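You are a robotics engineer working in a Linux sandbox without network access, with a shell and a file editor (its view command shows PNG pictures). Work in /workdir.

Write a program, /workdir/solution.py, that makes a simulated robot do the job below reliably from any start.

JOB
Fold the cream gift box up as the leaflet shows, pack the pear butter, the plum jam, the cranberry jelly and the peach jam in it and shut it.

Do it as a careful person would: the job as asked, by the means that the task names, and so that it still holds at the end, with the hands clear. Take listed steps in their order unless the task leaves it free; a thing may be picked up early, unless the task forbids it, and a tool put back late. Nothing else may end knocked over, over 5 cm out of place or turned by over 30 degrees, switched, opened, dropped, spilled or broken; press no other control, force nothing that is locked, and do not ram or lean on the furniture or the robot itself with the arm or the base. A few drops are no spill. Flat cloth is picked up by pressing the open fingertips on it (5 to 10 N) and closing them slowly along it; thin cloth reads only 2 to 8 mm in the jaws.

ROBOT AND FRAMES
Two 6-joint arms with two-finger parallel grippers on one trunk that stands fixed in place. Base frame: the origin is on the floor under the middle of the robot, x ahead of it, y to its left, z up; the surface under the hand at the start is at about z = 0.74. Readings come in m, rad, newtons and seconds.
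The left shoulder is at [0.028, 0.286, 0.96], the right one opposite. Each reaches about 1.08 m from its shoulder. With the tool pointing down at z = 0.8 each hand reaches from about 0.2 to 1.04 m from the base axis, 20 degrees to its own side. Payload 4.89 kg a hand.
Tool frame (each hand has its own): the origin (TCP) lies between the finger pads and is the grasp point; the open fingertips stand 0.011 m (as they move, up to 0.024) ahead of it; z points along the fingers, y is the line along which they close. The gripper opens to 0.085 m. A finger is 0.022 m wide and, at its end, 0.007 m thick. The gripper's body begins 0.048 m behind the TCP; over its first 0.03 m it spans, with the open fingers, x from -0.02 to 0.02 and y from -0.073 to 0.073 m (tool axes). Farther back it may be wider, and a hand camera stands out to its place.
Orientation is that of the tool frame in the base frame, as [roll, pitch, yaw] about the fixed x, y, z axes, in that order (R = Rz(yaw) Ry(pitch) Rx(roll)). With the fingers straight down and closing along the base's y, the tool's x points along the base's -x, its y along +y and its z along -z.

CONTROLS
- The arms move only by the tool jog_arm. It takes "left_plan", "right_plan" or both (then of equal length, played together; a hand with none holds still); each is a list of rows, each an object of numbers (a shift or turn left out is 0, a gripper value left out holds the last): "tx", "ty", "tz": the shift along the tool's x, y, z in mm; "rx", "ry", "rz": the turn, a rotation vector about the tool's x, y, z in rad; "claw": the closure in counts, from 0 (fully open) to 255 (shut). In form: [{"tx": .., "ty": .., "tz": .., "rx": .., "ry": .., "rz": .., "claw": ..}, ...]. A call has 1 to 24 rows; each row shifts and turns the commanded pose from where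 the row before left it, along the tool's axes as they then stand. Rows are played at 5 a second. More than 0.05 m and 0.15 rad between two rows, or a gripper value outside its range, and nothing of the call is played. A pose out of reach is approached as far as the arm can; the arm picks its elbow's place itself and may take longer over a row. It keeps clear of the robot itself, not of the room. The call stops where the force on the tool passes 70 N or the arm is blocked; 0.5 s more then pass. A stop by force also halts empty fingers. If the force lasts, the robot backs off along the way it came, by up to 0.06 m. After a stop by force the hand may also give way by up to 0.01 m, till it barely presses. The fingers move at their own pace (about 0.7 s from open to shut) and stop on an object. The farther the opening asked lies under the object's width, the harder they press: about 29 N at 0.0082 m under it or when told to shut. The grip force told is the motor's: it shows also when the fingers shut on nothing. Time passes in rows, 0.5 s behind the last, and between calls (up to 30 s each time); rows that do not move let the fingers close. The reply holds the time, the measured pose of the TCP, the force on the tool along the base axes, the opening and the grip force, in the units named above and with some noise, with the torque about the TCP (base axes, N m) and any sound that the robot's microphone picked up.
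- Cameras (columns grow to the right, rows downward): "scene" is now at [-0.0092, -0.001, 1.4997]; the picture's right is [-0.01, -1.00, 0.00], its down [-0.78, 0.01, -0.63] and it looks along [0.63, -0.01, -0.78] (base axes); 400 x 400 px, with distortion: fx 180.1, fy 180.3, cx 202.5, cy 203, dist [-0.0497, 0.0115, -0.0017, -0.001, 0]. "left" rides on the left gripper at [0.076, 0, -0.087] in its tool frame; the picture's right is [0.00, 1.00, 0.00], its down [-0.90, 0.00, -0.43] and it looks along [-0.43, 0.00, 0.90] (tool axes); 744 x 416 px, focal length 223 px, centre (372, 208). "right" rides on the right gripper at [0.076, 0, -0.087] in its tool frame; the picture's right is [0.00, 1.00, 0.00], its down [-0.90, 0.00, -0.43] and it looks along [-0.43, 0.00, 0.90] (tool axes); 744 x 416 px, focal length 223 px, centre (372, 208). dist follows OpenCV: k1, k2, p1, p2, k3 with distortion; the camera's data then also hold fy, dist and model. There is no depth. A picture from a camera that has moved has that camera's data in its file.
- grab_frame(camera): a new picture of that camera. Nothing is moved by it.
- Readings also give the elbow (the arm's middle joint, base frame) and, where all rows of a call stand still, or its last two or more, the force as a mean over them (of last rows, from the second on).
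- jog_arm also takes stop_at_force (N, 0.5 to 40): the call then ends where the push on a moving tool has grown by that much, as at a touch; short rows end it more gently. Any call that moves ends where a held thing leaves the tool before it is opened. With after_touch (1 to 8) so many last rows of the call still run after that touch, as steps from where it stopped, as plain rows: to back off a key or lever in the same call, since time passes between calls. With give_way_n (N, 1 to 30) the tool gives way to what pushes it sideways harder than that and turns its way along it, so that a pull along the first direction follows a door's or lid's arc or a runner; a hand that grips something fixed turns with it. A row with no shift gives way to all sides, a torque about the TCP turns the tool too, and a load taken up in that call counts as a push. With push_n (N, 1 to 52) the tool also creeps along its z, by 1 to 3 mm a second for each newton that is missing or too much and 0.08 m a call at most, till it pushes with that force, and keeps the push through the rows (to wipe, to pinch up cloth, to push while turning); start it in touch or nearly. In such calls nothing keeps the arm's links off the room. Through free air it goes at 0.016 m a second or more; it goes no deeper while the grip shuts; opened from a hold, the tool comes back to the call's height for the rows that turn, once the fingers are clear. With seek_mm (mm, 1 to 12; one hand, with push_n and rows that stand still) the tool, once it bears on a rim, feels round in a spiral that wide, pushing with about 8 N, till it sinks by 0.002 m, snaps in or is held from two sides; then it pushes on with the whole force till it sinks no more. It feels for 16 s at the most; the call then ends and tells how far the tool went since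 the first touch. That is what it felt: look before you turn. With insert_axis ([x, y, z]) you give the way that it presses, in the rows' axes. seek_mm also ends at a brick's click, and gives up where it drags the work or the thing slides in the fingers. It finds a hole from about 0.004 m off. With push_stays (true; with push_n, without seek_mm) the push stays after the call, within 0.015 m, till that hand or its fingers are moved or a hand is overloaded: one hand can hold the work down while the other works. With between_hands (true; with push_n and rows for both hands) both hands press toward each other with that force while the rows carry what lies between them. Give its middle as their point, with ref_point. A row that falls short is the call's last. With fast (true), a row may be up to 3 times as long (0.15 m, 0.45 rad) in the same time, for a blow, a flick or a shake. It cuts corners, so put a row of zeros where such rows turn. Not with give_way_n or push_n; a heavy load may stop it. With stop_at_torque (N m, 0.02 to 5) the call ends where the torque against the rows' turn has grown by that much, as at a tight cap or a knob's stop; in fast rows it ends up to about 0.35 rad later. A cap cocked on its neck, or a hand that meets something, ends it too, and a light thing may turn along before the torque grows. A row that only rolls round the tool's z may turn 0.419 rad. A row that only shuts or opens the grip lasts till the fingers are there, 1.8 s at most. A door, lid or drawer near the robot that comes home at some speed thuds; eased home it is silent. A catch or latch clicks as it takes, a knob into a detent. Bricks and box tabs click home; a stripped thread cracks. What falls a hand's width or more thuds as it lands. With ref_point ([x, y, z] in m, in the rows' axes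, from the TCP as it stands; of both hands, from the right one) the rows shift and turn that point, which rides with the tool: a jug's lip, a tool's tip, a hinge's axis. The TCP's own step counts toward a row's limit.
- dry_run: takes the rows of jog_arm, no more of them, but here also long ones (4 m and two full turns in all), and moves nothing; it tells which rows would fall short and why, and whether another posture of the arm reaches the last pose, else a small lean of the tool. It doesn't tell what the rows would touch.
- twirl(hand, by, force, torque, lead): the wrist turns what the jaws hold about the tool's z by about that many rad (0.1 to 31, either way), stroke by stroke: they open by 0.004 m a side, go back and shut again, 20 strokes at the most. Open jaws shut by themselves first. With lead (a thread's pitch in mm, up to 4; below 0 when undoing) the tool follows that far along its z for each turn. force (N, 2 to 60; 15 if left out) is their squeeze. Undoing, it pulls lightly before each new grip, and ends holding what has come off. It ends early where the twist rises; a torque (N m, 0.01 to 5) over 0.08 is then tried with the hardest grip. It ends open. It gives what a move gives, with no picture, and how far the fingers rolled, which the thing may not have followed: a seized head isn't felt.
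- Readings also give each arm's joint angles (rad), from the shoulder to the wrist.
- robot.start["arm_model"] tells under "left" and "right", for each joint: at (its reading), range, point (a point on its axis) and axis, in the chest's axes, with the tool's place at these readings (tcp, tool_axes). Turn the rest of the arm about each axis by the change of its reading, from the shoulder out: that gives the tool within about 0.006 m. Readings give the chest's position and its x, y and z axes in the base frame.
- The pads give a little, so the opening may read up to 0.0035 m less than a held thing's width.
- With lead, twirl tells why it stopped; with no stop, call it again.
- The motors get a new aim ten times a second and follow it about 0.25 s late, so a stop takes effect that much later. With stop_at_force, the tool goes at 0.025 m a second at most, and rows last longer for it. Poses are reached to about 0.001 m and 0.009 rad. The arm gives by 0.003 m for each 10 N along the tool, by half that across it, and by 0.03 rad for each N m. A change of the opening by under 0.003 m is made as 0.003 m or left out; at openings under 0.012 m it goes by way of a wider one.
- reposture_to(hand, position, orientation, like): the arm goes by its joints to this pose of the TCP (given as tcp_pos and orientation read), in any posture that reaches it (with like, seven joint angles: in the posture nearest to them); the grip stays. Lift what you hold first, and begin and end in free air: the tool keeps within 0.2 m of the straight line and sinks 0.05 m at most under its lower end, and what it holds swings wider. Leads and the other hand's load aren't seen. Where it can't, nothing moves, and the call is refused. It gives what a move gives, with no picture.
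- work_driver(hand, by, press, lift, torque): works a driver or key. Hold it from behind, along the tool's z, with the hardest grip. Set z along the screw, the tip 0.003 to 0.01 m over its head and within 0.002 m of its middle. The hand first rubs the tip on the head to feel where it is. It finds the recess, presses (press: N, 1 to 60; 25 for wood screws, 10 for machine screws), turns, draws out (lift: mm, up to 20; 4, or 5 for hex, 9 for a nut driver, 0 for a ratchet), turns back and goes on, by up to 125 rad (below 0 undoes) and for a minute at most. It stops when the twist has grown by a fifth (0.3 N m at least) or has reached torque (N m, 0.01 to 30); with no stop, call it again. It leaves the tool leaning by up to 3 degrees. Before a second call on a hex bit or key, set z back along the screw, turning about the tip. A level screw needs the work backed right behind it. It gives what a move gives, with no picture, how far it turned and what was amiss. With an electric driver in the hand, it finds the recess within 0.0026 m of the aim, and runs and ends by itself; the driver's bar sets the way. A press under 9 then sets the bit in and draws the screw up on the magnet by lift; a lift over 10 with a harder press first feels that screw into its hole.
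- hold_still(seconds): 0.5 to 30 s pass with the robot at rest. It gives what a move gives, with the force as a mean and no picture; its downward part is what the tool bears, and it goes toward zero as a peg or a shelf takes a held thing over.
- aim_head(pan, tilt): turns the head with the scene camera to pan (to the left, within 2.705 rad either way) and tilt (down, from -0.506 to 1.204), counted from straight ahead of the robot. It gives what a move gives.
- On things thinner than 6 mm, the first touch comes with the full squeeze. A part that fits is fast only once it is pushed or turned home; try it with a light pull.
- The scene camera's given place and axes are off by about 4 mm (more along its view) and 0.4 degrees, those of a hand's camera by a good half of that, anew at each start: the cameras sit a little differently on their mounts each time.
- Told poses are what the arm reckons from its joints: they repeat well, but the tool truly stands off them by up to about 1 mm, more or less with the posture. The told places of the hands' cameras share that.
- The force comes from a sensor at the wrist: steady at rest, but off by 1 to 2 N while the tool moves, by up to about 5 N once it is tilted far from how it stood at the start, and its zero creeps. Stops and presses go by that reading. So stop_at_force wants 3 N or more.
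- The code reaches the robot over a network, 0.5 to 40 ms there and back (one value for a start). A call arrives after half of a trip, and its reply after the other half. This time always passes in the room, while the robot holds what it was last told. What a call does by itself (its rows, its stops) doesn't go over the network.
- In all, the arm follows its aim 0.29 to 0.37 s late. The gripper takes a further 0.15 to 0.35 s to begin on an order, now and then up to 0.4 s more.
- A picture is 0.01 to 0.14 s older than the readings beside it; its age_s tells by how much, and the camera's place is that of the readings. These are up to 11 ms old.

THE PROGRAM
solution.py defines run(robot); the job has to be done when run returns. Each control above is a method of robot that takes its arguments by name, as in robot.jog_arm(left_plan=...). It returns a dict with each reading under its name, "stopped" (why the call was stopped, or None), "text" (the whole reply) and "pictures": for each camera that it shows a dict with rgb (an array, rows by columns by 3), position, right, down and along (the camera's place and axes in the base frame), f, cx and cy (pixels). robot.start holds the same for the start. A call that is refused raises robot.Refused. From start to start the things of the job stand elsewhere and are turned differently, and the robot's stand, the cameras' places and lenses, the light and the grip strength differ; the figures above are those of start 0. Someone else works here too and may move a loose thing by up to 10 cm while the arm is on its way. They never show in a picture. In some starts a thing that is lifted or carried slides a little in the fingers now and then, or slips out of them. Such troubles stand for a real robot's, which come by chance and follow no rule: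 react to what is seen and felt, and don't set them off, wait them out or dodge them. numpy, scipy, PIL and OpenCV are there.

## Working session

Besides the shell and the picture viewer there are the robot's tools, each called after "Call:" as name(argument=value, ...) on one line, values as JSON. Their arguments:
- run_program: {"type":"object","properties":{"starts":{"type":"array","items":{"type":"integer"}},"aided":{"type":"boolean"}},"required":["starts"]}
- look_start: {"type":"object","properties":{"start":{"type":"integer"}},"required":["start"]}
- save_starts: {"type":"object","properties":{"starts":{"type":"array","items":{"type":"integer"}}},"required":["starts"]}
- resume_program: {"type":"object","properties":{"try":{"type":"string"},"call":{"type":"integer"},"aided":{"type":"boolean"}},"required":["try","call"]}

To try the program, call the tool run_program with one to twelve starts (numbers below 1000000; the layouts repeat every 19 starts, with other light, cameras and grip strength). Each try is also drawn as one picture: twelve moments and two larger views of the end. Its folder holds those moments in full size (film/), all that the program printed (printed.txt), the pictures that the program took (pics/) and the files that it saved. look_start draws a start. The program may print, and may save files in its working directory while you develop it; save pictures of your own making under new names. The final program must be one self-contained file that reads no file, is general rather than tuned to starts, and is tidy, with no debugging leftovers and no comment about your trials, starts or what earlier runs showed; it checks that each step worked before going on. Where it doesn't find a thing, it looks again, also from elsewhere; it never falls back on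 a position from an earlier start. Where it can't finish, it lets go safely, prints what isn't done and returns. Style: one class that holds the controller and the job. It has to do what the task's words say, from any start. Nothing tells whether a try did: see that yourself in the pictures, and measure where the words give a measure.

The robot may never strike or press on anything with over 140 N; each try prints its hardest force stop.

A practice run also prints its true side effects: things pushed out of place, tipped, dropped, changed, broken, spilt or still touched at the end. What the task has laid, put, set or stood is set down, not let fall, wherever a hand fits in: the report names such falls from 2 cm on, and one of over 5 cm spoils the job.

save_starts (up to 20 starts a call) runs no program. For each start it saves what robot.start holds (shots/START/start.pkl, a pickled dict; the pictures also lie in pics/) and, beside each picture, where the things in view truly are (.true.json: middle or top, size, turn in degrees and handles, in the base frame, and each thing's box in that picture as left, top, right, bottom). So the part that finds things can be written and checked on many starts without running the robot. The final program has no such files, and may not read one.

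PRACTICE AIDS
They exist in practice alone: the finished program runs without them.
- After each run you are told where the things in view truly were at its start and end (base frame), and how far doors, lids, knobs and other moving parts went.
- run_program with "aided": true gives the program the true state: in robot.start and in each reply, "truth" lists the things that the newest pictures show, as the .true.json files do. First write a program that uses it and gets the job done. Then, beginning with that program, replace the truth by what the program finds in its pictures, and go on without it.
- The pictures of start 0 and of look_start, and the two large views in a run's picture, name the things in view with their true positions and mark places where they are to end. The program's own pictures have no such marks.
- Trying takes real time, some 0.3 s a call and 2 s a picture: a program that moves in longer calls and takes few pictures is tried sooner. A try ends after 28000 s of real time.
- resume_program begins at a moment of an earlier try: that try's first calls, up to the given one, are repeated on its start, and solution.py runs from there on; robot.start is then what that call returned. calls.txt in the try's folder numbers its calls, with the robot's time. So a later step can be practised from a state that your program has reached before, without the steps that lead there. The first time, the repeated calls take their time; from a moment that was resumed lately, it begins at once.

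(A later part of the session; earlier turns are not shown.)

```bash
cd /workdir; cat exp/ops.py; cat exp/e7.py; cat exp/ops2.py
```

```text
HAND={1:'right',-1:'left'}
def tool(side=0,back=0,spin=0):
    return rot((1,0,0),-back)*rot((0,1,0),side)*DOWN*rot((0,0,1),spin)
TIPS=np.array([(x,y,z) for x in (-11,11) for y,z in ((-6.5,0),(6.5,0),(-13,-7),(13,-7))],float)
def standoff(R,n): return float(np.max(-R.apply(TIPS)@np.asarray(n,float)))
def F(c,h): return c.B.inv().apply(c.r[h+'_force'])
def go(c,h,pts,R,claw=None,**kw):
    return c.run(**{h:[c.pose(p,R)+(claw,) for p in pts]},**kw)
def refit(c):
    c.frame(*c.T['cream gift box']['centre'][:2],c.T['cream gift box']['yaw'])
def press(c,h,u,v,R,force=24):
    z=1.5+standoff(R,(0,0,1))
    go(c,h,[(u,v,z+4)],R,hold=1)
    f0=F(c,h); p=np.array([u,v,z-1.0])
    for i in range(5):
        go(c,h,[p],R,step=0.002,hold=1)
        f=F(c,h)-f0
        if f[2]>force-3 and np.hypot(*f[:2])<3: break
        p+=(f[0]/8,f[1]/8,-min(3,(force-f[2])/5))
    c.log('press',[h])
def wait(c,t): c.take(c.robot.hold_still(seconds=t))
def arc(hinge,out,r,a,R,extra=0):
    t=np.radians(a); out=np.array(out,float); up=np.array([0,0,1.])
    d=out*np.cos(t)+up*np.sin(t); n=out*np.sin(t)-up*np.cos(t)
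    return np.array(hinge)+r*d+n*(standoff(R,n)+0.8+extra)
def drag(c,x,y):
    O=(0,0,11)
    for it in range(4):
        refit(c); t=c.T['cream gift box']
        if np.hypot(t['centre'][0]-x,t['centre'][1]-y)<0.004 and abs(t['yaw']+90)<1.5: break
        c.run(left=[c.pose((0,45,40),DOWN,O)+(20,),c.pose((0,45,8),DOWN,O)],hold=1)
        c.run(left=[c.pose((0,45,-2),DOWN,O)],step=0.004,hold=1); c.log('press',['left'])
        c.frame(x,y,-90)
        c.run(left=[c.pose((0,45,-2),DOWN,O)],step=0.004,turn=0.02,hold=1); c.log('dragged',['left'])
        c.run(left=[c.pose((0,45,40),DOWN,O)])
    refit(c)
def back_wall(c):
    RA=tool(-30); RB=tool(58)
    c.run(left=[c.pose((0,-85,60),tool(-15))+(255,),c.pose((0,-85,12),tool(-15))],right=[c.pose((130,243,80),RB)+(255,),c.pose((115,243,22),RB)])
    c.grab('right')
    go(c,'left',[(0,-85,-10)],tool(-15),step=0.004,hold=1); c.log('seesaw')
    go(c,'right',[(115,238,16),(66,238,16)],RB); c.log('under')
    go(c,'left',[(0,-85,40)],tool(-15),step=0.01); 
    go(c,'left',[(-55,-5,40)],RA); c.log('released')
    press(c,'left',-55,-5,RA)
    P=lambda a: arc((66,56,1),(0,1,0),185,a,RB,np.interp(a,[0,80],[10,0]))
    go(c,'right',[P(a) for a in range(15,91,5)],RB); c.log('90')
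    go(c,'right',[P(a) for a in range(80,24,-10)],RB); c.log('back')
    go(c,'left',[(-75,0,50),(-185,25,50)],RA); refit(c)
    press(c,'left',-185,30,RA)
    Q=lambda a: c.pose(*over_pose(a))
    c.run(right=[Q(a) for a in range(30,136,5)])
    c.run(right=[Q(a) for a in (140,145,150,155)],step=0.003); c.grab('left'); c.log('top'); wait(c,30)
    c.run(right=[Q(a) for a in range(150,69,-5)]); c.log('back')
    go(c,'right',[(220,130,200)],tool(30))
    go(c,'left',[(-185,10,90)],RA); refit(c)
def front_wall(c):
    RA=tool(-56); RB=tool(20,-30)
    c.run(left=[c.pose((-150,10,70),RA),c.pose((-90,20,25),RA)],right=[c.pose((200,-60,150),RB)])
    press(c,'left',-70,20,RA)
    def P(a):
        if a>=60: return arc((35,-56,1),(0,-1,0),46,a,RB)
        t=np.radians(a)
        return np.array([35,-56-62*np.cos(t),62*np.sin(t)])+tool(0,-30).apply((11.5,0,16))
    go(c,'right',[(35,-150,60),(35,-150,-25),P(-8)],RB); c.log('under')
    go(c,'right',[P(a) for a in range(0,131,10)],RB,step=0.006); c.log('130')
    go(c,'right',[P(a) for a in (137,145,150,155)],RB,step=.004); c.log('top'); wait(c,30)
    go(c,'right',[P(a) for a in (140,120,100,80,60)]+[(60,-120,90)],RB); c.log('back')
def ear_pose(s,k,wall,a,r=36,h=14):
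    f=np.radians(wall); t=np.radians(a)
    er=np.array([0,k*np.cos(f),np.sin(f)]); m=np.array([0,-k*np.sin(f),np.cos(f)]); U=np.array([s,0,0.])
    d=U*np.cos(t)+m*np.sin(t); n=U*np.sin(t)-m*np.cos(t)
    side=np.interp(a,[90,150],[50 if k>0 else 40,35])
    R=tool(s*side,k*np.interp(a,[0,60,130],[12,0,-27 if k>0 else -10]))
    return np.array([93*s,56*k,1])+h*er+r*d+n*(standoff(R,n)+0.8),R

def ahead(g): return 11+(np.sqrt(57.1**2-(37.6-(85-g)/2)**2)-43)*13/14
def claw_of(g): return float(np.clip(255*(41.2-np.degrees(np.arcsin((37.6-(85-g)/2)/57.1)))/46.1,0,255))
def ear(c,s,k,wall,top=166,dwell=3):
    h=HAND[s]; P=lambda a: c.pose(*ear_pose(s,k,wall,a))
    p,R=ear_pose(s,k,wall,-40)
    c.run(**{h:[c.pose(p+(70*s,0,100),R)+(255,),c.pose(p+(45*s,0,38),R),P(-40)]})
    c.run(**{h:[P(a) for a in list(range(-30,top,12))+[top]]},hold=dwell*5); c.log('ear top',[h])
    p,R=ear_pose(s,k,wall,70)
    c.run(**{h:[P(a) for a in range(top-15,70,-20)]+[P(70),c.pose(p+(60*s,0,70),R)]}); c.log('ear back',[h])
ONE=np.array([(0,0),(6.5,0),(13,-7)],float)
def jaw(s,p,n,lean,g,v,yaw=0):
    """inner finger touches p (u,w) from side n; returns tip centre, R, gap"""
    l=np.radians(lean); z=np.array([-np.sin(l),-np.cos(l)]); y=np.array([-np.cos(l),np.sin(l)])
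    off=max(-(a*y+b*z)@n for a,b in ONE)
    q=np.array(p)+n*(off+0.8)-y*g/2-z*ahead(g)
    return np.array([q[0]*s,v,q[1]]),rot((0,0,1),yaw*s)*tool(s*lean),g
def lift_pose(s,a):
    t=np.radians(a); r=np.interp(a,[20,92],[115,100]); d=np.array([np.cos(t),np.sin(t)]); n=np.array([np.sin(t),-np.cos(t)])
    R=rot((0,0,1),np.interp(a,[10,60],[-20,0])*s)*tool(s*np.interp(a,[50,92],[58,45]))
    n3=np.array([n[0]*s,0,n[1]]); q=(95.5,1)+r*d
    p=np.array([q[0]*s,np.interp(a,[10,70],[-45,-8]),q[1]])+n3*(standoff(R,n3)+0.8+np.interp(a,[0,70],[10,0]))
    return p-R.apply((0,0,24)),R,0
def roll_pose(s,b,v=-8,r=35):
    t=np.radians(b); E=np.array([95.5,63.3]); k=t/2
    E=E+5*np.array([-np.sin(k),np.cos(k)])
    p=E+r*np.array([-np.sin(t),np.cos(t)]); n=np.array([np.cos(t),np.sin(t)])
    if b<=90: return jaw(s,p,n,45,np.interp(b,[0,60],[10,58]),v)
    o=np.array([96.3+np.interp(b,[90,130],[1.5,0]),63.3-r]); e=o-(p+0.8*n)
    return jaw(s,p,n,np.degrees(np.arctan2(-e[1],e[0])),np.linalg.norm(e),v)
def tcp(c,q): return (c.W(q[0]),c.B*q[1],claw_of(q[2]))
def under_pose(s,hinge,r,a,v0=-45,v1=-8):
    t=np.radians(a); d=np.array([np.cos(t),np.sin(t)]); n3=np.array([np.sin(t)*s,0,-np.cos(t)])
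    R=rot((0,0,1),np.interp(a,[20,70],[-12,0])*s)*tool(s*np.interp(a,[20,70],[66,58]))
    q=np.array(hinge)+r*d
    p=np.array([q[0]*s,np.interp(a,[30,80],[v0,v1]),q[1]])+n3*(standoff(R,n3)+0.8+np.interp(a,[0,60],[10,0]))
    return p-R.apply((0,0,24)),R,0

ROLL=[(47,40,40),(60,55,40),(75,66,39),(87,76,38),(90,88,37),(90,103,36),(90,120,37),(90,135,44),(90,150,52),(90,165,52),(90,173,52),(90,180,52)]
def roll_pose(s,th,b,r,v=-18):
    D=lambda a: np.array([np.cos(np.radians(a)),np.sin(np.radians(a))])
    Hh=np.array([95.5,1]); n=D(th+b-90)
    p=Hh+62.5*D(th)+5*D(th+min(b,90))+r*D(th+b)
    if th<70: return jaw(s,p,n,55,60,v)
    e=Hh+np.interp(b,[100,150],[28,62.5-r])*D(th)+0.8*D(th-90)-(p+0.8*n)
    return jaw(s,p,n,np.degrees(np.arctan2(-e[1],e[0])),np.linalg.norm(e),v)
def precrease(c,s,frm):
    h,o=HAND[s],HAND[-s]; RS=tool(-12*s,0,90*s)
    c.run(**{o:frm+[c.pose((124*s,-8,100),RS),c.pose((124*s,-8,20),RS)]})
    press(c,o,124*s,-8,RS)
    P=lambda a: tcp(c,under_pose(s,(160.5,2),45,a))
    p,R,g=under_pose(s,(160.5,2),45,-8)
    c.run(**{h:[tcp(c,(p+(50*s,-8,100),R,0)),tcp(c,(p+(50*s,-8,0),R,0)),tcp(c,(p,R,0))]})
    c.run(**{h:[P(a) for a in range(0,111,10)]},hold=15); c.log('elbow',[h])
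    c.run(**{h:[P(a) for a in (100,80,60,40,20,0)]})
    c.run(**{o:[c.pose((124*s,-8,100),RS)]})
def raise_side(c,s):
    h,o=HAND[s],HAND[-s]
    P=lambda a: tcp(c,under_pose(s,(95.5,1),48,a))
    c.run(**{h:[P(a) for a in range(-10,91,10)]},hold=15); c.log('outer',[h])
    p,R,g=roll_pose(s,*ROLL[0])
    c.run(**{h:[P(a) for a in (70,50,35)]+[tcp(c,(p+(35*s,0,-10),R,0)),tcp(c,(p+(25*s,0,0),R,g))]},hold=2); c.log('back',[h])
def roll(c,s,parts=((0,4),(4,6),(6,8),(8,10))):
    h,o=HAND[s],HAND[-s]
    for a,b in parts:
        c.run(**{h:[tcp(c,roll_pose(s,*q)) for q in ROLL[a:b]]},step=0.005,turn=0.04); c.grab(o); c.log('roll',[h])

def square(c,s):
    h=HAND[s]
    R=rot((0,0,1),20*s)*tool(58*s); P=lambda a: arc((78*s,56,1),(0,1,0),45,a,R)
    go(c,h,[(230*s,110,120),(170*s,115,80),P(55)],R); go(c,h,[P(70),P(92)],R,step=0.004,hold=10); c.grab(HAND[-s]); c.log('back in',[h])
    go(c,h,[P(65),(170*s,100,80),(230*s,100,120)],R); c.grab(HAND[-s]); c.log('back free',[h])
    R=tool(20*s,-30); P=lambda a: arc((35*s,-56,1),(0,-1,0),45,a,R)
    go(c,h,[(200*s,-60,120),(60*s,-110,90),P(60)],R); go(c,h,[P(75),P(93)],R,step=0.004,hold=10); c.grab(HAND[-s]); c.log('front in',[h])
    go(c,h,[P(60),(60*s,-110,90),(200*s,-80,110)],R); c.grab(HAND[-s]); c.log('front free',[h])

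def over_pose(a):
    R=tool(np.interp(a,[110,140],[58,35]),np.interp(a,[70,100,140],[0,10,10]))
    return arc((66,56,1),(0,1,0),np.interp(a,[100,140],[185,52]),a,R,np.interp(a,[0,80],[10,0])),R

def pinch(c,s,v=-18):
    h=HAND[s]; O=(0,0,24)
    c.run(**{h:[c.pose((93*s,v,100),DOWN)+(160,),c.pose((93*s,v,25),DOWN)]})
    c.run(**{h:[c.pose((93*s,v,25),DOWN)+(255,)]},hold=5); c.log('pinch',[h])
def unpinch(c,s,v=-18):
    h=HAND[s]; c.run(**{h:[c.cmd[h]+(170,)]},hold=4); c.run(**{h:[c.pose((93*s,v,100),DOWN)]})
    c.run(**{h:[c.pose((93*s,v,105),DOWN)+(255,)]})
def main(c):
    c.run(left=[(np.array([0.62,0.0,0.92]),c.cmd['left'][1])],right=[(np.array([0.62,-0.40,0.95]),c.cmd['right'][1],255)]); c.grab('left')
    drag(c,0.513+0.018,0)
    back_wall(c); front_wall(c); c.grab('right'); c.log('walls'); refit(c)
    ear(c,1,-1,88,154); ear(c,1,1,88,154)
    precrease(c,1,[c.pose((-70,0,100),tool(-35,-10))])
    RA=tool(-35,-15)
    c.run(left=[c.pose((-45,10,100),RA),c.pose((-45,10,20),RA)]); press(c,'left',-45,10,RA)
    raise_side(c,1)
    c.run(right=[tcp(c,(np.array([230,-18,130]),tool(45),0))])
    square(c,1)
    p,R,g=roll_pose(1,*ROLL[0]); c.run(right=[tcp(c,(p+(25,0,0),R,g))],hold=2)
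    roll(c,1,((0,4),(4,6),(6,8),(8,10),(10,12)))
JARS=[('pear butter',-1,26),('plum jam',-1,-19),('cranberry jelly',1,26),('peach jam',1,-19)]
def slide_back(c,x):
    p,R=c.cmd['right']; d=np.array([x-c.o[0],0,0])
    c.run(right=[(p+d+(0,0,0.001),R)],step=0.01); unp=c.o+d; c.o=unp; unpinch(c,1)
def pack(c,name,s,v):
    h=HAND[s]; R=tool(0,-23); O=(0,0,0)
    for attempt in range(3):
        j=c.L(c.T[name]['centre']); j[2]=40
        side=s*max(240,abs(j[0]))
        c.run(**{h:[c.pose((side,-50,150),R,O)+(0,),c.pose(j+(0,-30,110),R,O)]}); c.grab(h)
        j=c.L(c.T[name]['centre']); j[2]=40
        c.run(**{h:[c.pose(j+(0,-15,45),R,O),c.pose(j,R,O)]},hold=1); c.log('at',[h])
        c.run(**{h:[c.pose(j,R,O)+(255,)]},hold=1); c.log('shut',[h])
        c.run(**{h:[c.pose(j+(0,0,12),R,O)]},hold=3); c.log(f'{name}',[h])
        if abs(c.r[h+'_finger_gap']-0.038)<0.003: break
        c.run(**{h:[c.pose(j+(0,0,12),R,O)+(0,),c.pose(j+(0,-30,110),R,O)]}); c.grab(h)
    q=np.array([29*s,v,42.5])
    c.run(**{h:[c.pose((side,-50,60),R,O),c.pose((190*s,-50,115),R,O),c.pose(q+(0,-20,75),R,O),c.pose(q+(0,0,45),R,O),c.pose(q+(0,0,6),R,O)]})
    c.run(**{h:[c.pose(q,R,O)]},step=0.002,hold=2); c.log('set',[h])
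    c.run(**{h:[c.pose(q,R,O)+(claw_of(46),)]},hold=2)
    c.run(**{h:[c.pose(q+(0,0,45),R,O),c.pose(q+(0,-20,95),R,O),c.pose((240*s,-50,150),R,O)]})
def lid_frame(L):
    return np.array([0,56,63.]),rot((1,0,0),L)
def wing_pose(s,L,a,r=34,h=60,lean=33):
    o,Q=lid_frame(L); S=rot((0,0,1),-a*s)
    R=Q*S*rot((0,1,0),s*lean)*axes((0,0,-1),x=(s,0,0))
    return o+Q.apply(np.array([88.5*s,0,h])+S.apply((r*s,0,0))),R
def tuck_pose(s,L,T,r=26,u=45):
    o,Q=lid_frame(L); S=rot((1,0,0),T)
    R=Q*S*axes((0,0,-1),x=(s,0,0))
    return o+Q.apply(np.array([u*s,0,110])+S.apply((0,0,r))),R
def back_off(q,d): return q[0]-q[1].apply((0,0,d)),q[1]
def lid_pose(L,u=-40,h=85):
    t=np.radians(L); n=np.array([0,np.cos(t),np.sin(t)])
    return np.array([u,56-h*np.sin(t),63+h*np.cos(t)])+n*0.8+(0,11,0)*np.array(min(1,(90-L)/15)),DOWN
def flap_pose(L,T,r,u=35):
    o,Q=lid_frame(L); S=Q*rot((1,0,0),T); R=tool(0,-55,90); n=S.apply((0,1,0))
    return o+Q.apply((u,0,110))+S.apply((0,0,r))+n*(standoff(R,n)+0.8),R
def crease_tuck(c):
    RH=tool(0,-25)
    c.run(right=[c.pose((93,-42,110),RH)+(160,),c.pose((93,-5,32),RH)]); c.run(right=[c.pose((93,-5,32),RH)+(255,)],hold=2)
    P=lambda L,T,d=0: c.pose(*back_off(tuck_pose(-1,L,T),d))
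    c.run(left=[c.pose((-200,-50,290),DOWN)+(60,),P(0,0,70),P(0,0)],hold=1); c.grab('left')
    c.run(left=[P(0,0)+(255,)],hold=2); c.log('tuck held')
    c.run(left=[P(-35*T/110,T) for T in range(10,111,10)],hold=10); c.grab('right'); c.log('creased')
    c.run(left=[P(np.interp(T,[60,110],[6,-35]),T) for T in range(100,59,-10)],hold=1); c.log('back')
    c.run(left=[P(6,60)+(170,)],hold=2); c.run(left=[P(6,60,60)]); 
    c.run(right=[c.pose((93,-5,32),RH)+(170,)],hold=2); c.run(right=[c.pose((93,-42,110),RH),c.pose((200,-50,170),RH)]); c.grab('right'); c.log('free')
def wings(c):
    two=lambda f: {HAND[s]:f(s) for s in (1,-1)}
    W=lambda s,L,a,d=0: c.pose(*back_off(wing_pose(s,L,a),d))
    c.run(**two(lambda s:[c.pose((220*s,-40,220),tool(20*s))+(110,),W(s,0,0,80),W(s,0,0)]),hold=1); c.grab('left')
    c.run(**two(lambda s:[W(s,0,0)+(255,)]),hold=2); c.log('wings held')
    c.run(**two(lambda s:[W(s,0,a) for a in (15,30,45,60,75,85,94)]),turn=0.1,hold=3); c.grab('scene'); c.log('wings in')
    c.run(**two(lambda s:[W(s,L,np.interp(L,[15,35],[94,91])) for L in range(5,41,5)]),turn=0.06,hold=3); c.grab('scene'); c.log('tipped')
def lid_pose(L,u=-5,h=50):
    t=np.radians(L); n=np.array([0,np.cos(t),np.sin(t)])
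    return np.array([u,56-h*np.sin(t),63+h*np.cos(t)])+(0,10,0)*np.array(np.clip((90-L)/15,0,1)),DOWN
def shut(c):
    O=(0,0,ahead(78)); W=lambda s,L,a,d=0: c.pose(*back_off(wing_pose(s,L,a),d))
    A=lambda L,d=(0,0,0),h=50: c.pose(lid_pose(L,h=h)[0]+d,DOWN,O)
    c.run(left=[W(-1,40,91)+(205,)],hold=2); c.run(left=[W(-1,40,91,50),c.pose((-170,-60,200),tool(0,-30))+(claw_of(78),)])
    c.run(left=[c.pose((-170,30,200),DOWN),A(40,(0,15,80)),A(40,(0,10,20)),A(40,(0,2,2))]); c.grab('left'); c.log('finger')
    c.run(right=[W(1,40,91)+(205,)],hold=2); c.run(right=[W(1,40,91,50)]); c.grab('right'); c.log('off')
    RB=tool(0,-55); B=lambda v,w: c.pose(np.array([10,v,w])+RB.apply((11,0,0)),RB)
    c.run(right=[c.pose((100,-120,130),RB)+(255,),B(-110,150)])
    c.run(left=[A(L) for L in (45,50,53)],step=0.005); c.grab('left'); c.log('lid 53')
    c.run(right=[B(-75,140),B(-66,122),B(-58,108),B(-49,97),B(-42,93)],step=0.005,hold=1); c.grab('left'); c.log('tuck half')
    c.run(left=[A(56)],right=[B(-40,91)],step=0.002,hold=1); c.grab('left'); c.grab('right'); c.log('tuck in')
    c.run(left=[A(L) for L in (60,65)],right=[B(-40.5,88),B(-44,86)],step=0.002,hold=1); c.grab('left'); c.log('entered')
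    c.run(right=[B(-62,88),B(-130,120)],step=0.01); c.grab('right'); c.log('B off')
    for L in (72,80,86):
        c.run(left=[A(L)],step=0.003,hold=1); c.grab('scene'); c.log('down',['left'])
        if F(c,'left')[2]>15: return
    c.run(left=[A(86,(0,0,15)),A(86,(0,0,20),92),A(86,(0,0,0),92)],step=0.01)
    for L in (88,90,91,92):
        c.run(left=[A(L,h=92)],step=0.002,hold=1); c.grab('scene'); c.log('down',['left'])
        if F(c,'left')[2]>8: break
    wait(c,10); c.run(left=[A(90,(0,0,60),92)],step=0.01); wait(c,5); c.grab('right'); c.grab('left'); c.log('end')
```

```bash
cd /workdir; cat exp/e8.py exp/e9.py exp/e10.py exp/s1.py; cat tests/*.py; cat geo.py sheet.py model.py arm.py; ls runs
```

```text
def main(c):
    c.grab('left'); refit(c)
    p,R,g=roll_pose(-1,*ROLL[-1]); q=(c.W(p),c.B*R)
    c.run(left=[q+(205,)],hold=5); c.log('open',['left'])
    c.run(left=[q+(255,)],hold=6); c.log('again',['left'])
    unpinch(c,-1); c.log('free',['left'])
    go(c,'left',[(-91,0,70)],DOWN); go(c,'left',[(-91,0,60)],DOWN,step=0.002,hold=2); c.log('top',['left'])
    go(c,'left',[(-91,0,110)],DOWN); c.log('free',['left'])
def main(c):
    c.grab('left'); refit(c)
    go(c,'left',[(-200,-30,170)],DOWN)
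    slide_back(c,0.70); c.grab('right'); c.grab('scene'); refit(c); c.log('moved')
    go(c,'right',[(240,-50,150)],tool(0,-23))
    for n,s,v in JARS: pack(c,n,s,v)
    c.grab('right'); c.grab('scene'); c.log('packed'); print([f3(c.L(c.T[n]['centre']),0) for n,_,_ in JARS]); refit(c)
def main(c):
    c.grab('scene'); c.frame(0.701,0,-89); shut(c)
import json
def main(c):
    c.frame(0,0,-90); R=tool(0,-10)
    c.take(c.robot.aim_head(pan=0,tilt=0.8))
    P=lambda s:(np.array([0.62,-0.22*s,1.14]),c.B*R,0)
    c.run(left=[P(-1)],right=[P(1)],hold=1)
    c.grab('left'); c.grab('right'); c.grab('scene')
    json.dump(c.T,open('truth.json','w'))
import sys,os,glob,json,time,warnings; sys.path.insert(0,'/workdir'); os.chdir('/workdir')
from geo import load,truth,pic
from PIL import Image
src=open('src/a_head.py').read()+open('src/b_motion.py' if os.path.exists('src/b_motion.py') else 'src/b_stub.py').read()+open('src/c_vision.py').read()
exec(compile(src,'job','exec'))
np.set_printoptions(precision=2,suppress=True,linewidth=200)
class FakeRobot:
    start=load(9)
def job(): return GiftBoxJob(FakeRobot())
def cases(which='all'):
    for k in range(100,106):
        d=f'runs/032_start{k}'; yield k,json.load(open(d+'/truth.json')),{-1:pic(d+'/pics/003_left'),1:pic(d+'/pics/004_right')}
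    if which=='all':
        for k in list(range(19))+list(range(200,220)):
            s=load(k); yield k,truth(k),{-1:s['pictures']['left'],1:s['pictures']['right']}
def draw(j,p,scale=1):
    im=np.nan_to_num(p['image'],nan=0).clip(0,255).astype(np.uint8); im[np.isnan(p['image'][...,0])]=(0,0,90)
    im=cv2.resize(im,None,fx=scale,fy=scale,interpolation=cv2.INTER_CUBIC)
    _,px,_=j.outline(p,j.card)
    for q in px:
        if np.abs(q).max()<3000: cv2.circle(im,tuple(np.round((q+.5)*scale-.5).astype(int)),max(0,scale-1),(0,255,0) if scale>1 else (0,160,255),-1)
    return im[::-1,::-1]
from common import *
out=[]
for k,T,P in cases():
    j=job(); t=time.time(); ps=[j.prepare(s,P[s]) for s in SIDES]
    m=j.match_blank(ps); ps=[j.balance(p) for p in ps]; sup=j.fit_card(ps); s0=dict(j.card); sup2=j.fit_card(ps,reaches=(3,3),calibrate=True); e=j.find_edge(ps)
    b=T['cream gift box']; err=lambda c: np.array([c['x']-b['centre'][0]*1000,c['y']-b['centre'][1]*1000,c['yaw']-b['yaw']]).round(1)
    print(k,k%19,'match %.2f sup %.2f %.2f'%(m,sup,sup2),err(s0),err(j.card),'edge',e and (int(e[0]),float(e[1])),'%.1fs'%(time.time()-t))
    if k in (102,103): out.append(np.hstack([draw(j,p) for p in ps]))
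Image.fromarray(np.vstack(out)).save('view/a.png')
from common import *
warnings.simplefilter('ignore')
rows=[];cols={n:[] for n in JARS}
for k,T,P in cases():
    j=job(); t=time.time(); ps=[j.prepare(s,P[s]) for s in SIDES]
    m=j.match_blank(ps); ps=[j.balance(p) for p in ps]; j.fit_card(ps); j.fit_card(ps,reaches=(3,3),calibrate=True); e=j.find_edge(ps)
    xs,ys=np.arange(500,1060,3.),np.arange(-620,620,3.)
    ev=[j.jar_evidence(p,xs,ys) for p in ps]
    o=f'{k} e{e and (int(e[0]),float(e[1]))}'
    X,Y=np.meshgrid(xs,ys,indexing='ij')
    for (sc,col),s in zip(ev,SIDES):
        kinds=j.jar_kind(col); far=np.ones(X.shape,bool); sc=np.nan_to_num(sc,nan=-1)
        for n in JARS:
            if n not in T: continue
            d=np.hypot(X-T[n]['centre'][0]*1000,Y-T[n]['centre'][1]*1000); far&=d>40
            q=np.where(d<8,sc,-1); i=np.unravel_index(q.argmax(),q.shape)
            if q[i]>-1 and JARS[n][1]==s:
                o+=f' | {n[:4]} {q[i]:.2f} k{kinds[i]} d{d[i]:.0f}'; cols[n].append(col[i])
        q=np.where(far&(kinds>=0)&(X>(e[0] if e else 520)),sc,-1); i=np.unravel_index(q.argmax(),q.shape); o+=f' | FALSE {q[i]:.2f} k{kinds[i]} @{X[i]:.0f},{Y[i]:.0f}'
    print(o)
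for n,c in cols.items():
    c=np.array(c); r,g,b=c.T; pc=lambda v:np.percentile(v,[0,10,50,90,100])
    print(n,'R',pc(r).round(),'R/G',pc(r/g),'G/B',pc(g/b),'warm',pc((g-b)/(r-b)))
import numpy as np, cv2, json, pickle
def ray(p,u,v):
    if 'dist' in p:
        K=np.array([[p['f'],0,p['cx']],[0,p['fy'],p['cy']],[0,0,1.]])
        x,y=cv2.undistortPoints(np.array([[[u,v]]],float),K,np.array(p['dist'],float))[0,0]
    else: x,y=(u-p['cx'])/p['f'],(v-p['cy'])/p['f']
    return np.array(p['along'])+x*np.array(p['right'])+y*np.array(p['down'])
def hit(p,u,v,z=0.74):
    d=ray(p,u,v); o=np.array(p['position']); return o+d*(z-o[2])/d[2]
def proj(p,P):
    d=np.asarray(P,float)-np.array(p['position'])
    z=d@np.array(p['along']); x=d@np.array(p['right'])/z; y=d@np.array(p['down'])/z
    if 'dist' in p:
        k1,k2,p1,p2,k3=p['dist']; r=x*x+y*y; g=1+k1*r+k2*r*r+k3*r**3
        x,y=x*g+2*p1*x*y+p2*(r+2*x*x),y*g+p1*(r+2*y*y)+2*p2*x*y
    return np.stack([p['cx']+p['f']*x,p['cy']+p.get('fy',p['f'])*y],-1)
def load(s): return pickle.load(open(f'/workdir/shots/{s}/start.pkl','rb'))
def truth(s):
    T={}
    for c in ['scene','left','right']:
        for t in json.load(open(f'/workdir/shots/{s}/pics/000_{c}.true.json'))['things']: T[t['name']]=t
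    return T
def ortho(p,c,yaw,half=(0.26,0.26),res=0.0005,z=0.742):
    a=np.arange(-half[0],half[0],res); b=np.arange(half[1],-half[1],-res)
    A,B=np.meshgrid(a,b); cs,sn=np.cos(yaw),np.sin(yaw)
    P=np.stack([c[0]+A*cs-B*sn,c[1]+A*sn+B*cs,np.full_like(A,z)],-1)
    uv=proj(p,P).astype(np.float32)
    return cv2.remap(p['rgb'],uv[...,0],uv[...,1],cv2.INTER_CUBIC)
from PIL import Image
def pic(f):
    p=json.load(open(f+'.json')); p['rgb']=np.array(Image.open(f+'.png').convert('RGB')); return p
import sys,glob
from PIL import Image, ImageDraw
d=sorted(glob.glob('/workdir/runs/'+sys.argv[1]+'*'))[-1]
fs=sorted(f for f in glob.glob(d+'/pics/*.png') if not f.split('/')[-1].startswith('000'))
if len(sys.argv)>2: fs=eval('fs['+sys.argv[2]+']') if ':' in sys.argv[2] else [fs[int(i)] for i in sys.argv[2].split(',')]
n=len(fs); W=Image.new('RGB',(1488 if n>1 else 744,416*((n+1)//2)))
for i,f in enumerate(fs):
    a=Image.open(f); a=a if 'scene' in f else a.rotate(180)
    ImageDraw.Draw(a).text((5,400 if a.size[1]>400 else 385),f.split('/')[-1],fill=(0,255,0)); W.paste(a,(i%2*744,i//2*416))
W.save('/workdir/view/a.png'); print(d,[f.split('/')[-1] for f in fs])
import numpy as np
from scipy.spatial.transform import Rotation as Rot
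def mirror(P): return [(-u,v) for u,v in P][::-1]
def both(P): return P+mirror(P)
EAR=[(93,57),(144.5,57.5),(144.5,100),(120,114.5),(93,117.5)]
WING=[(88.5,120),(104,124),(119,134),(133,150),(142,169),(142,206),(88.5,226)]
PANELS={'base':(None,None,None,both([(95.5,-56),(95.5,56)])),
 'front':('base',(0,-56),(0,-1),both([(93,-118),(93,-56)])),
 'back':('base',(0,56),(0,1),both([(93,56),(93,118)])),
 'lid':('back',(0,118),(0,1),both([(88.5,118),(88.5,228)])),
 'tuck':('lid',(0,228),(0,1),both([(84.5,228),(84.5,270),(80,281),(70,285.5)]))}
for s,n in ((1,'R'),(-1,'L')):
    f=(lambda P:P) if s>0 else mirror
    PANELS['fear'+n]=('front',(93*s,0),(s,0),f([(u,-v) for u,v in EAR][::-1]))
    PANELS['bear'+n]=('back',(93*s,0),(s,0),f(EAR))
    PANELS['outer'+n]=('base',(95.5*s,0),(s,0),f([(95.5,-55.5),(158,-55.5),(158,55.5),(95.5,55.5)]))
    PANELS['top'+n]=('outer'+n,(158*s,0),(s,0),f([(158,-54),(163,-54),(163,54),(158,54)]))
    PANELS['inner'+n]=('top'+n,(163*s,0),(s,0),f([(163,-53),(224,-53),(224,53),(163,53)]))
    PANELS['wing'+n]=('lid',(88.5*s,0),(s,0),f(WING))
def frames(ang):
    T={}
    for n,(par,p,out,poly) in PANELS.items():
        if par is None: T[n]=np.eye(4); T[n][2,3]=1; continue
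        R=Rot.from_rotvec(np.cross((*out,0),(0,0,1))*np.radians(ang.get(n,0))).as_matrix(); p=np.array([*p,0.])
        M=np.eye(4); M[:3,:3]=R; M[:3,3]=p-R@p; T[n]=T[par]@M
    return T
def polys(ang):
    T=frames(ang); return {n:np.array([(u,v,0,1) for u,v in PANELS[n][3]])@T[n][:3].T for n in PANELS}
import cv2
_S={}
def samples(n):
    if n not in _S:
        P=np.array(PANELS[n][3],np.float32); lo,hi=P.min(0),P.max(0)
        G=[(u,v) for u in np.arange(lo[0],hi[0],3) for v in np.arange(lo[1],hi[1],3) if cv2.pointPolygonTest(P,(float(u),float(v)),False)>0]
        for a,b in zip(P,np.roll(P,-1,0)): G+=list(np.linspace(a,b,int(np.linalg.norm(b-a)/1.5)+2))
        _S[n]=np.array([(u,v,0,1) for u,v in G])
    return _S[n]
def ahead(g): return 11+(np.sqrt(57.1**2-(37.6-(85-g)/2)**2)-43)*13/14
def sdpoly(P,Q):
    P=np.array(P,float); d=np.full(len(Q),1e9); ins=np.zeros(len(Q),bool)
    for a,b in zip(P,np.roll(P,-1,0)):
        e=b-a; w=Q-a; t=np.clip(w@e/(e@e),0,1); d=np.minimum(d,np.linalg.norm(w-t[:,None]*e,axis=1))
        ins^=((a[1]>Q[:,1])!=(b[1]>Q[:,1]))&(Q[:,0]<a[0]+(Q[:,1]-a[1])*e[0]/(e[1]+1e-12))
    return np.where(ins,-d,d)
def ext(a,b): return np.where((a>0)&(b>0),np.hypot(a,b),np.maximum(a,b))
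def hand(Q,g):
    """signed distance of tool-frame points (mm from TCP) to hand parts"""
    t=ahead(g); h=g/2; x,y,z=Q.T; YZ=np.stack([abs(y),z],1); k=62+11*g/85
    D={'finger':ext(abs(x)-11,sdpoly([(h,t),(h+6.5,t),(h+13,t-7),(h+13,t-37),(h,t-37)],YZ)),
       'link':ext(abs(x)-20,sdpoly([(h+2,t-39),(h+13,t-37),(h+32,t-45),(k,-58),(k,-78),(30,-90),(5,-60)],YZ)),
       'palm':ext(abs(x)-np.interp(z,[-96,-60],[38,20]),sdpoly([(-1,-48),(20,-48),(38,-70),(38,-100),(-1,-100)],YZ)),
       'body':ext(np.hypot(x,y)-np.interp(z,[-150,-135],[48,38]),z+96),
       'cam':np.linalg.norm(np.maximum(abs(Q-(81,0,-97))-15,0),axis=1),
       'block':np.linalg.norm(np.maximum(abs(Q-(-45,0,-98))-(10,15,18),0),axis=1)}
    return D
def clear(ang,tcp,R,g,edge=-18,lim=6):
    T=frames(ang); out=[]
    G={n:samples(n)@T[n][:3].T for n in PANELS}
    G['table']=np.array([(u,v,-0.8) for u in np.arange(tcp[0]-240,tcp[0]+240,4) for v in np.arange(edge,300,4)])
    for n,P in G.items():
        for part,d in hand(R.inv().apply(P-tcp),g).items():
            if d.min()-0.8<lim: i=d.argmin(); out.append(f'{part}/{n} {d[i]-0.8:.1f}@{P[i][0]:.0f},{P[i][1]:.0f},{P[i][2]:.0f}')
    return '; '.join(out)
import numpy as np
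from scipy.spatial.transform import Rotation as Rot
def ik(h,p,R):
    """elbow up, wrist as at the start; returns dict"""
    s=1 if h=='left' else -1
    B=np.array([0.06,0.42*s,0.96]); z=R.apply((0,0,1)); W=np.array(p)-0.242*z
    d=W-B; r=np.hypot(*d[:2]); th=np.arctan2(d[1],d[0])+s*np.arcsin(0.1333/r)
    f=np.array([np.cos(th),np.sin(th),0]); n=np.array([-np.sin(th),np.cos(th),0])
    a5=np.cross(n,z); sing=np.degrees(np.arcsin(np.linalg.norm(a5))); a5=-a5/np.linalg.norm(a5)
    w1=W-0.0997*a5; a,b=(w1-B)@f,w1[2]-B[2]; D=np.hypot(a,b)
    c=(0.425**2+D*D-0.392**2)/(2*0.425*D); e=np.arctan2(b,a)+np.arccos(np.clip(c,-1,1))
    E=B+0.425*(np.cos(e)*f+np.sin(e)*np.array([0,0,1.]))
    x=R.apply((1,0,0)); q7=np.degrees(np.arctan2(np.cross(-a5,x)@z,-a5@x))
    return dict(q1=round(-s*np.degrees(th)),sing=round(sing),q7=round(q7),D=round(D,3),W=W.round(3),w1=(w1+s*0.127*n).round(3),E=E.round(2))
002_start0
003_start9
004_start9
005_start9
006_start9
007_start9
008_start9
009_start9
010_start9
011_start9
012_start9
013_start9
014_start9
015_start9
016_start9
017_start9
018_start9
019_start9
020_start9
021_start9
022_start9
023_start9
024_start9
025_start9
026_start9
027_start9
028_start9
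029_start9
030_start9
031_start9
032_start100
032_start101
032_start102
032_start103
032_start104
032_start105
```

```bash
cd /workdir; cat runs/026_start9/printed.txt | cut -c1-230; cat runs/024_start9/printed.txt | cut -c1-230 | head -40; tail -5 runs/031_start9/calls.txt | cut -c1-200; ls runs/031_start9
```

```text
[2] open | l -93.4,-18.1,8.0 F -0.2,-0.3,0.4 g16.5 | fw=88 lbe=90 lfe=90 liw=97 low=90 lwt=83 rbe=90 rfe=90 riw=92 row=90 rwt=88 | box 0,0,1 -89.0 
[3] again | l -93.4,-18.2,7.9 F -0.5,-0.5,0.1 g6.4 | lwt=84 | box 0,0,1 -89.0 
[6] free | l -93.4,-18.7,102.2 F -0.5,-0.2,-0.3 | liw=95 | box 0,0,1 -89.0 
   NOTE 8 heard: click, click
[8] top | l -91.0,-0.4,63.0 F -0.4,-2.7,14.3 | liw=91 lwt=89 | box 0,0,1 -89.0 
[9] free | l -92.0,-0.5,106.8 F -0.5,-0.2,-0.5 | fw=89 | box 0,0,1 -89.0 
[3] free | l -200.2,-20.1,128.6 F -0.7,0.2,-0.9 | r 93.4,-17.2,12.3 F 0.7,-0.0,-0.2 g6.4 | bw=90 fw=89 lbe=-13 lfe=-13 lwt=-1 l=1 rfe=90 riw=92 row=90 rwt=88 | box 0,0,1 -89.0 
[6] ear top | l -65.2,31.2,14.0 F -1.6,-0.8,-1.1 | lbe=153 lwt=0 | box 0,0,1 -89.0 
[7] ear back | l -173.5,25.6,84.4 F -1.1,-0.6,-1.3 |  | box 0,0,1 -89.0 
[10] ear top | l -66.1,-28.8,13.9 F -1.5,0.1,-0.9 | lbe=88 lfe=152 | box 0,0,1 -89.0 
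[11] ear back | l -174.3,-25.4,84.0 F -0.9,-0.9,-1.2 |  | box 0,0,1 -89.0 
[12] ears | l -174.3,-25.4,84.0 F -0.9,-0.9,-1.2 | r 93.7,-17.0,12.3 F 0.7,-0.2,-0.1 g6.4 | rbe=90 | box 0,0,1 -89.0 
[23] press | r -122.8,-8.9,3.3 F 0.7,-2.4,18.4 | lfe=87 l=0 tf=1 | box 0,0,1 -89.0 
[26] elbow | l -147.0,-8.3,44.0 F -2.7,-0.7,-1.4 | liw=10 lwt=97 | box 0,1,1 -89.0 
[30] pinch | r 93.3,-18.0,24.0 F 0.6,0.2,-0.1 g6.4 | liw=1 lwt=53 | box 0,1,1 -89.0 
[32] outer | l -99.5,-8.3,47.3 F -2.5,-0.7,-1.9 | lbe=90 lfe=90 low=89 lwt=51 | box 0,0,2 -89.0 
[33] back | l -183.0,-18.5,74.4 F -1.4,-0.7,-1.4 g57.6 | low=47 | box 0,0,1 -89.0 
[35] raised | l -212.9,-18.3,111.7 F -1.2,-0.3,-1.4 | r 93.5,-19.0,24.2 F 0.4,-0.1,-0.6 g6.4 |  | box 0,0,1 -89.0 
[39] roll | l -73.2,-17.3,49.1 F -17.9,-0.3,5.6 g75.2 | lbe=88 lfe=88 liw=5 low=62 lwt=69 | box 5,1,1 -89.0 
[41] roll | l -73.3,-17.1,38.2 F -13.2,0.2,5.5 g67.5 | liw=9 low=64 lwt=83 | box 5,1,1 -89.0 
[43] roll | l -78.2,-17.5,16.7 F 4.7,0.0,8.9 g61.6 | lbe=89 liw=88 low=69 lwt=26 | box -1,0,1 -89.0 
[45] roll | l -92.5,-17.9,10.6 F 2.5,0.1,0.4 g64.0 | liw=84 low=66 lwt=30 | box -1,0,2 -89.0 
[46] lock | l -92.7,-18.0,10.3 F 2.8,-0.0,0.0 g64.0 | r 92.8,-18.8,24.1 F -1.7,0.1,-0.3 g6.4 |  | box -1,0,2 -89.0 
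[54] free | l -92.9,-18.5,106.1 F -0.6,-0.2,-0.3 g61.6 | r 93.8,-18.4,104.2 F 0.8,-0.1,-0.6 | lbe=88 lfe=86 liw=110 low=47 lwt=-6 riw=83 rwt=97 | box -16,-1,49 -89.0 26
293 575.5 s hold_still
294 577.5 s jog_arm
295 583.0 s hold_still
296 583.0 s grab_frame
297 583.1 s grab_frame
calls.txt
film
film.png
pics
printed.txt
solution.py
```

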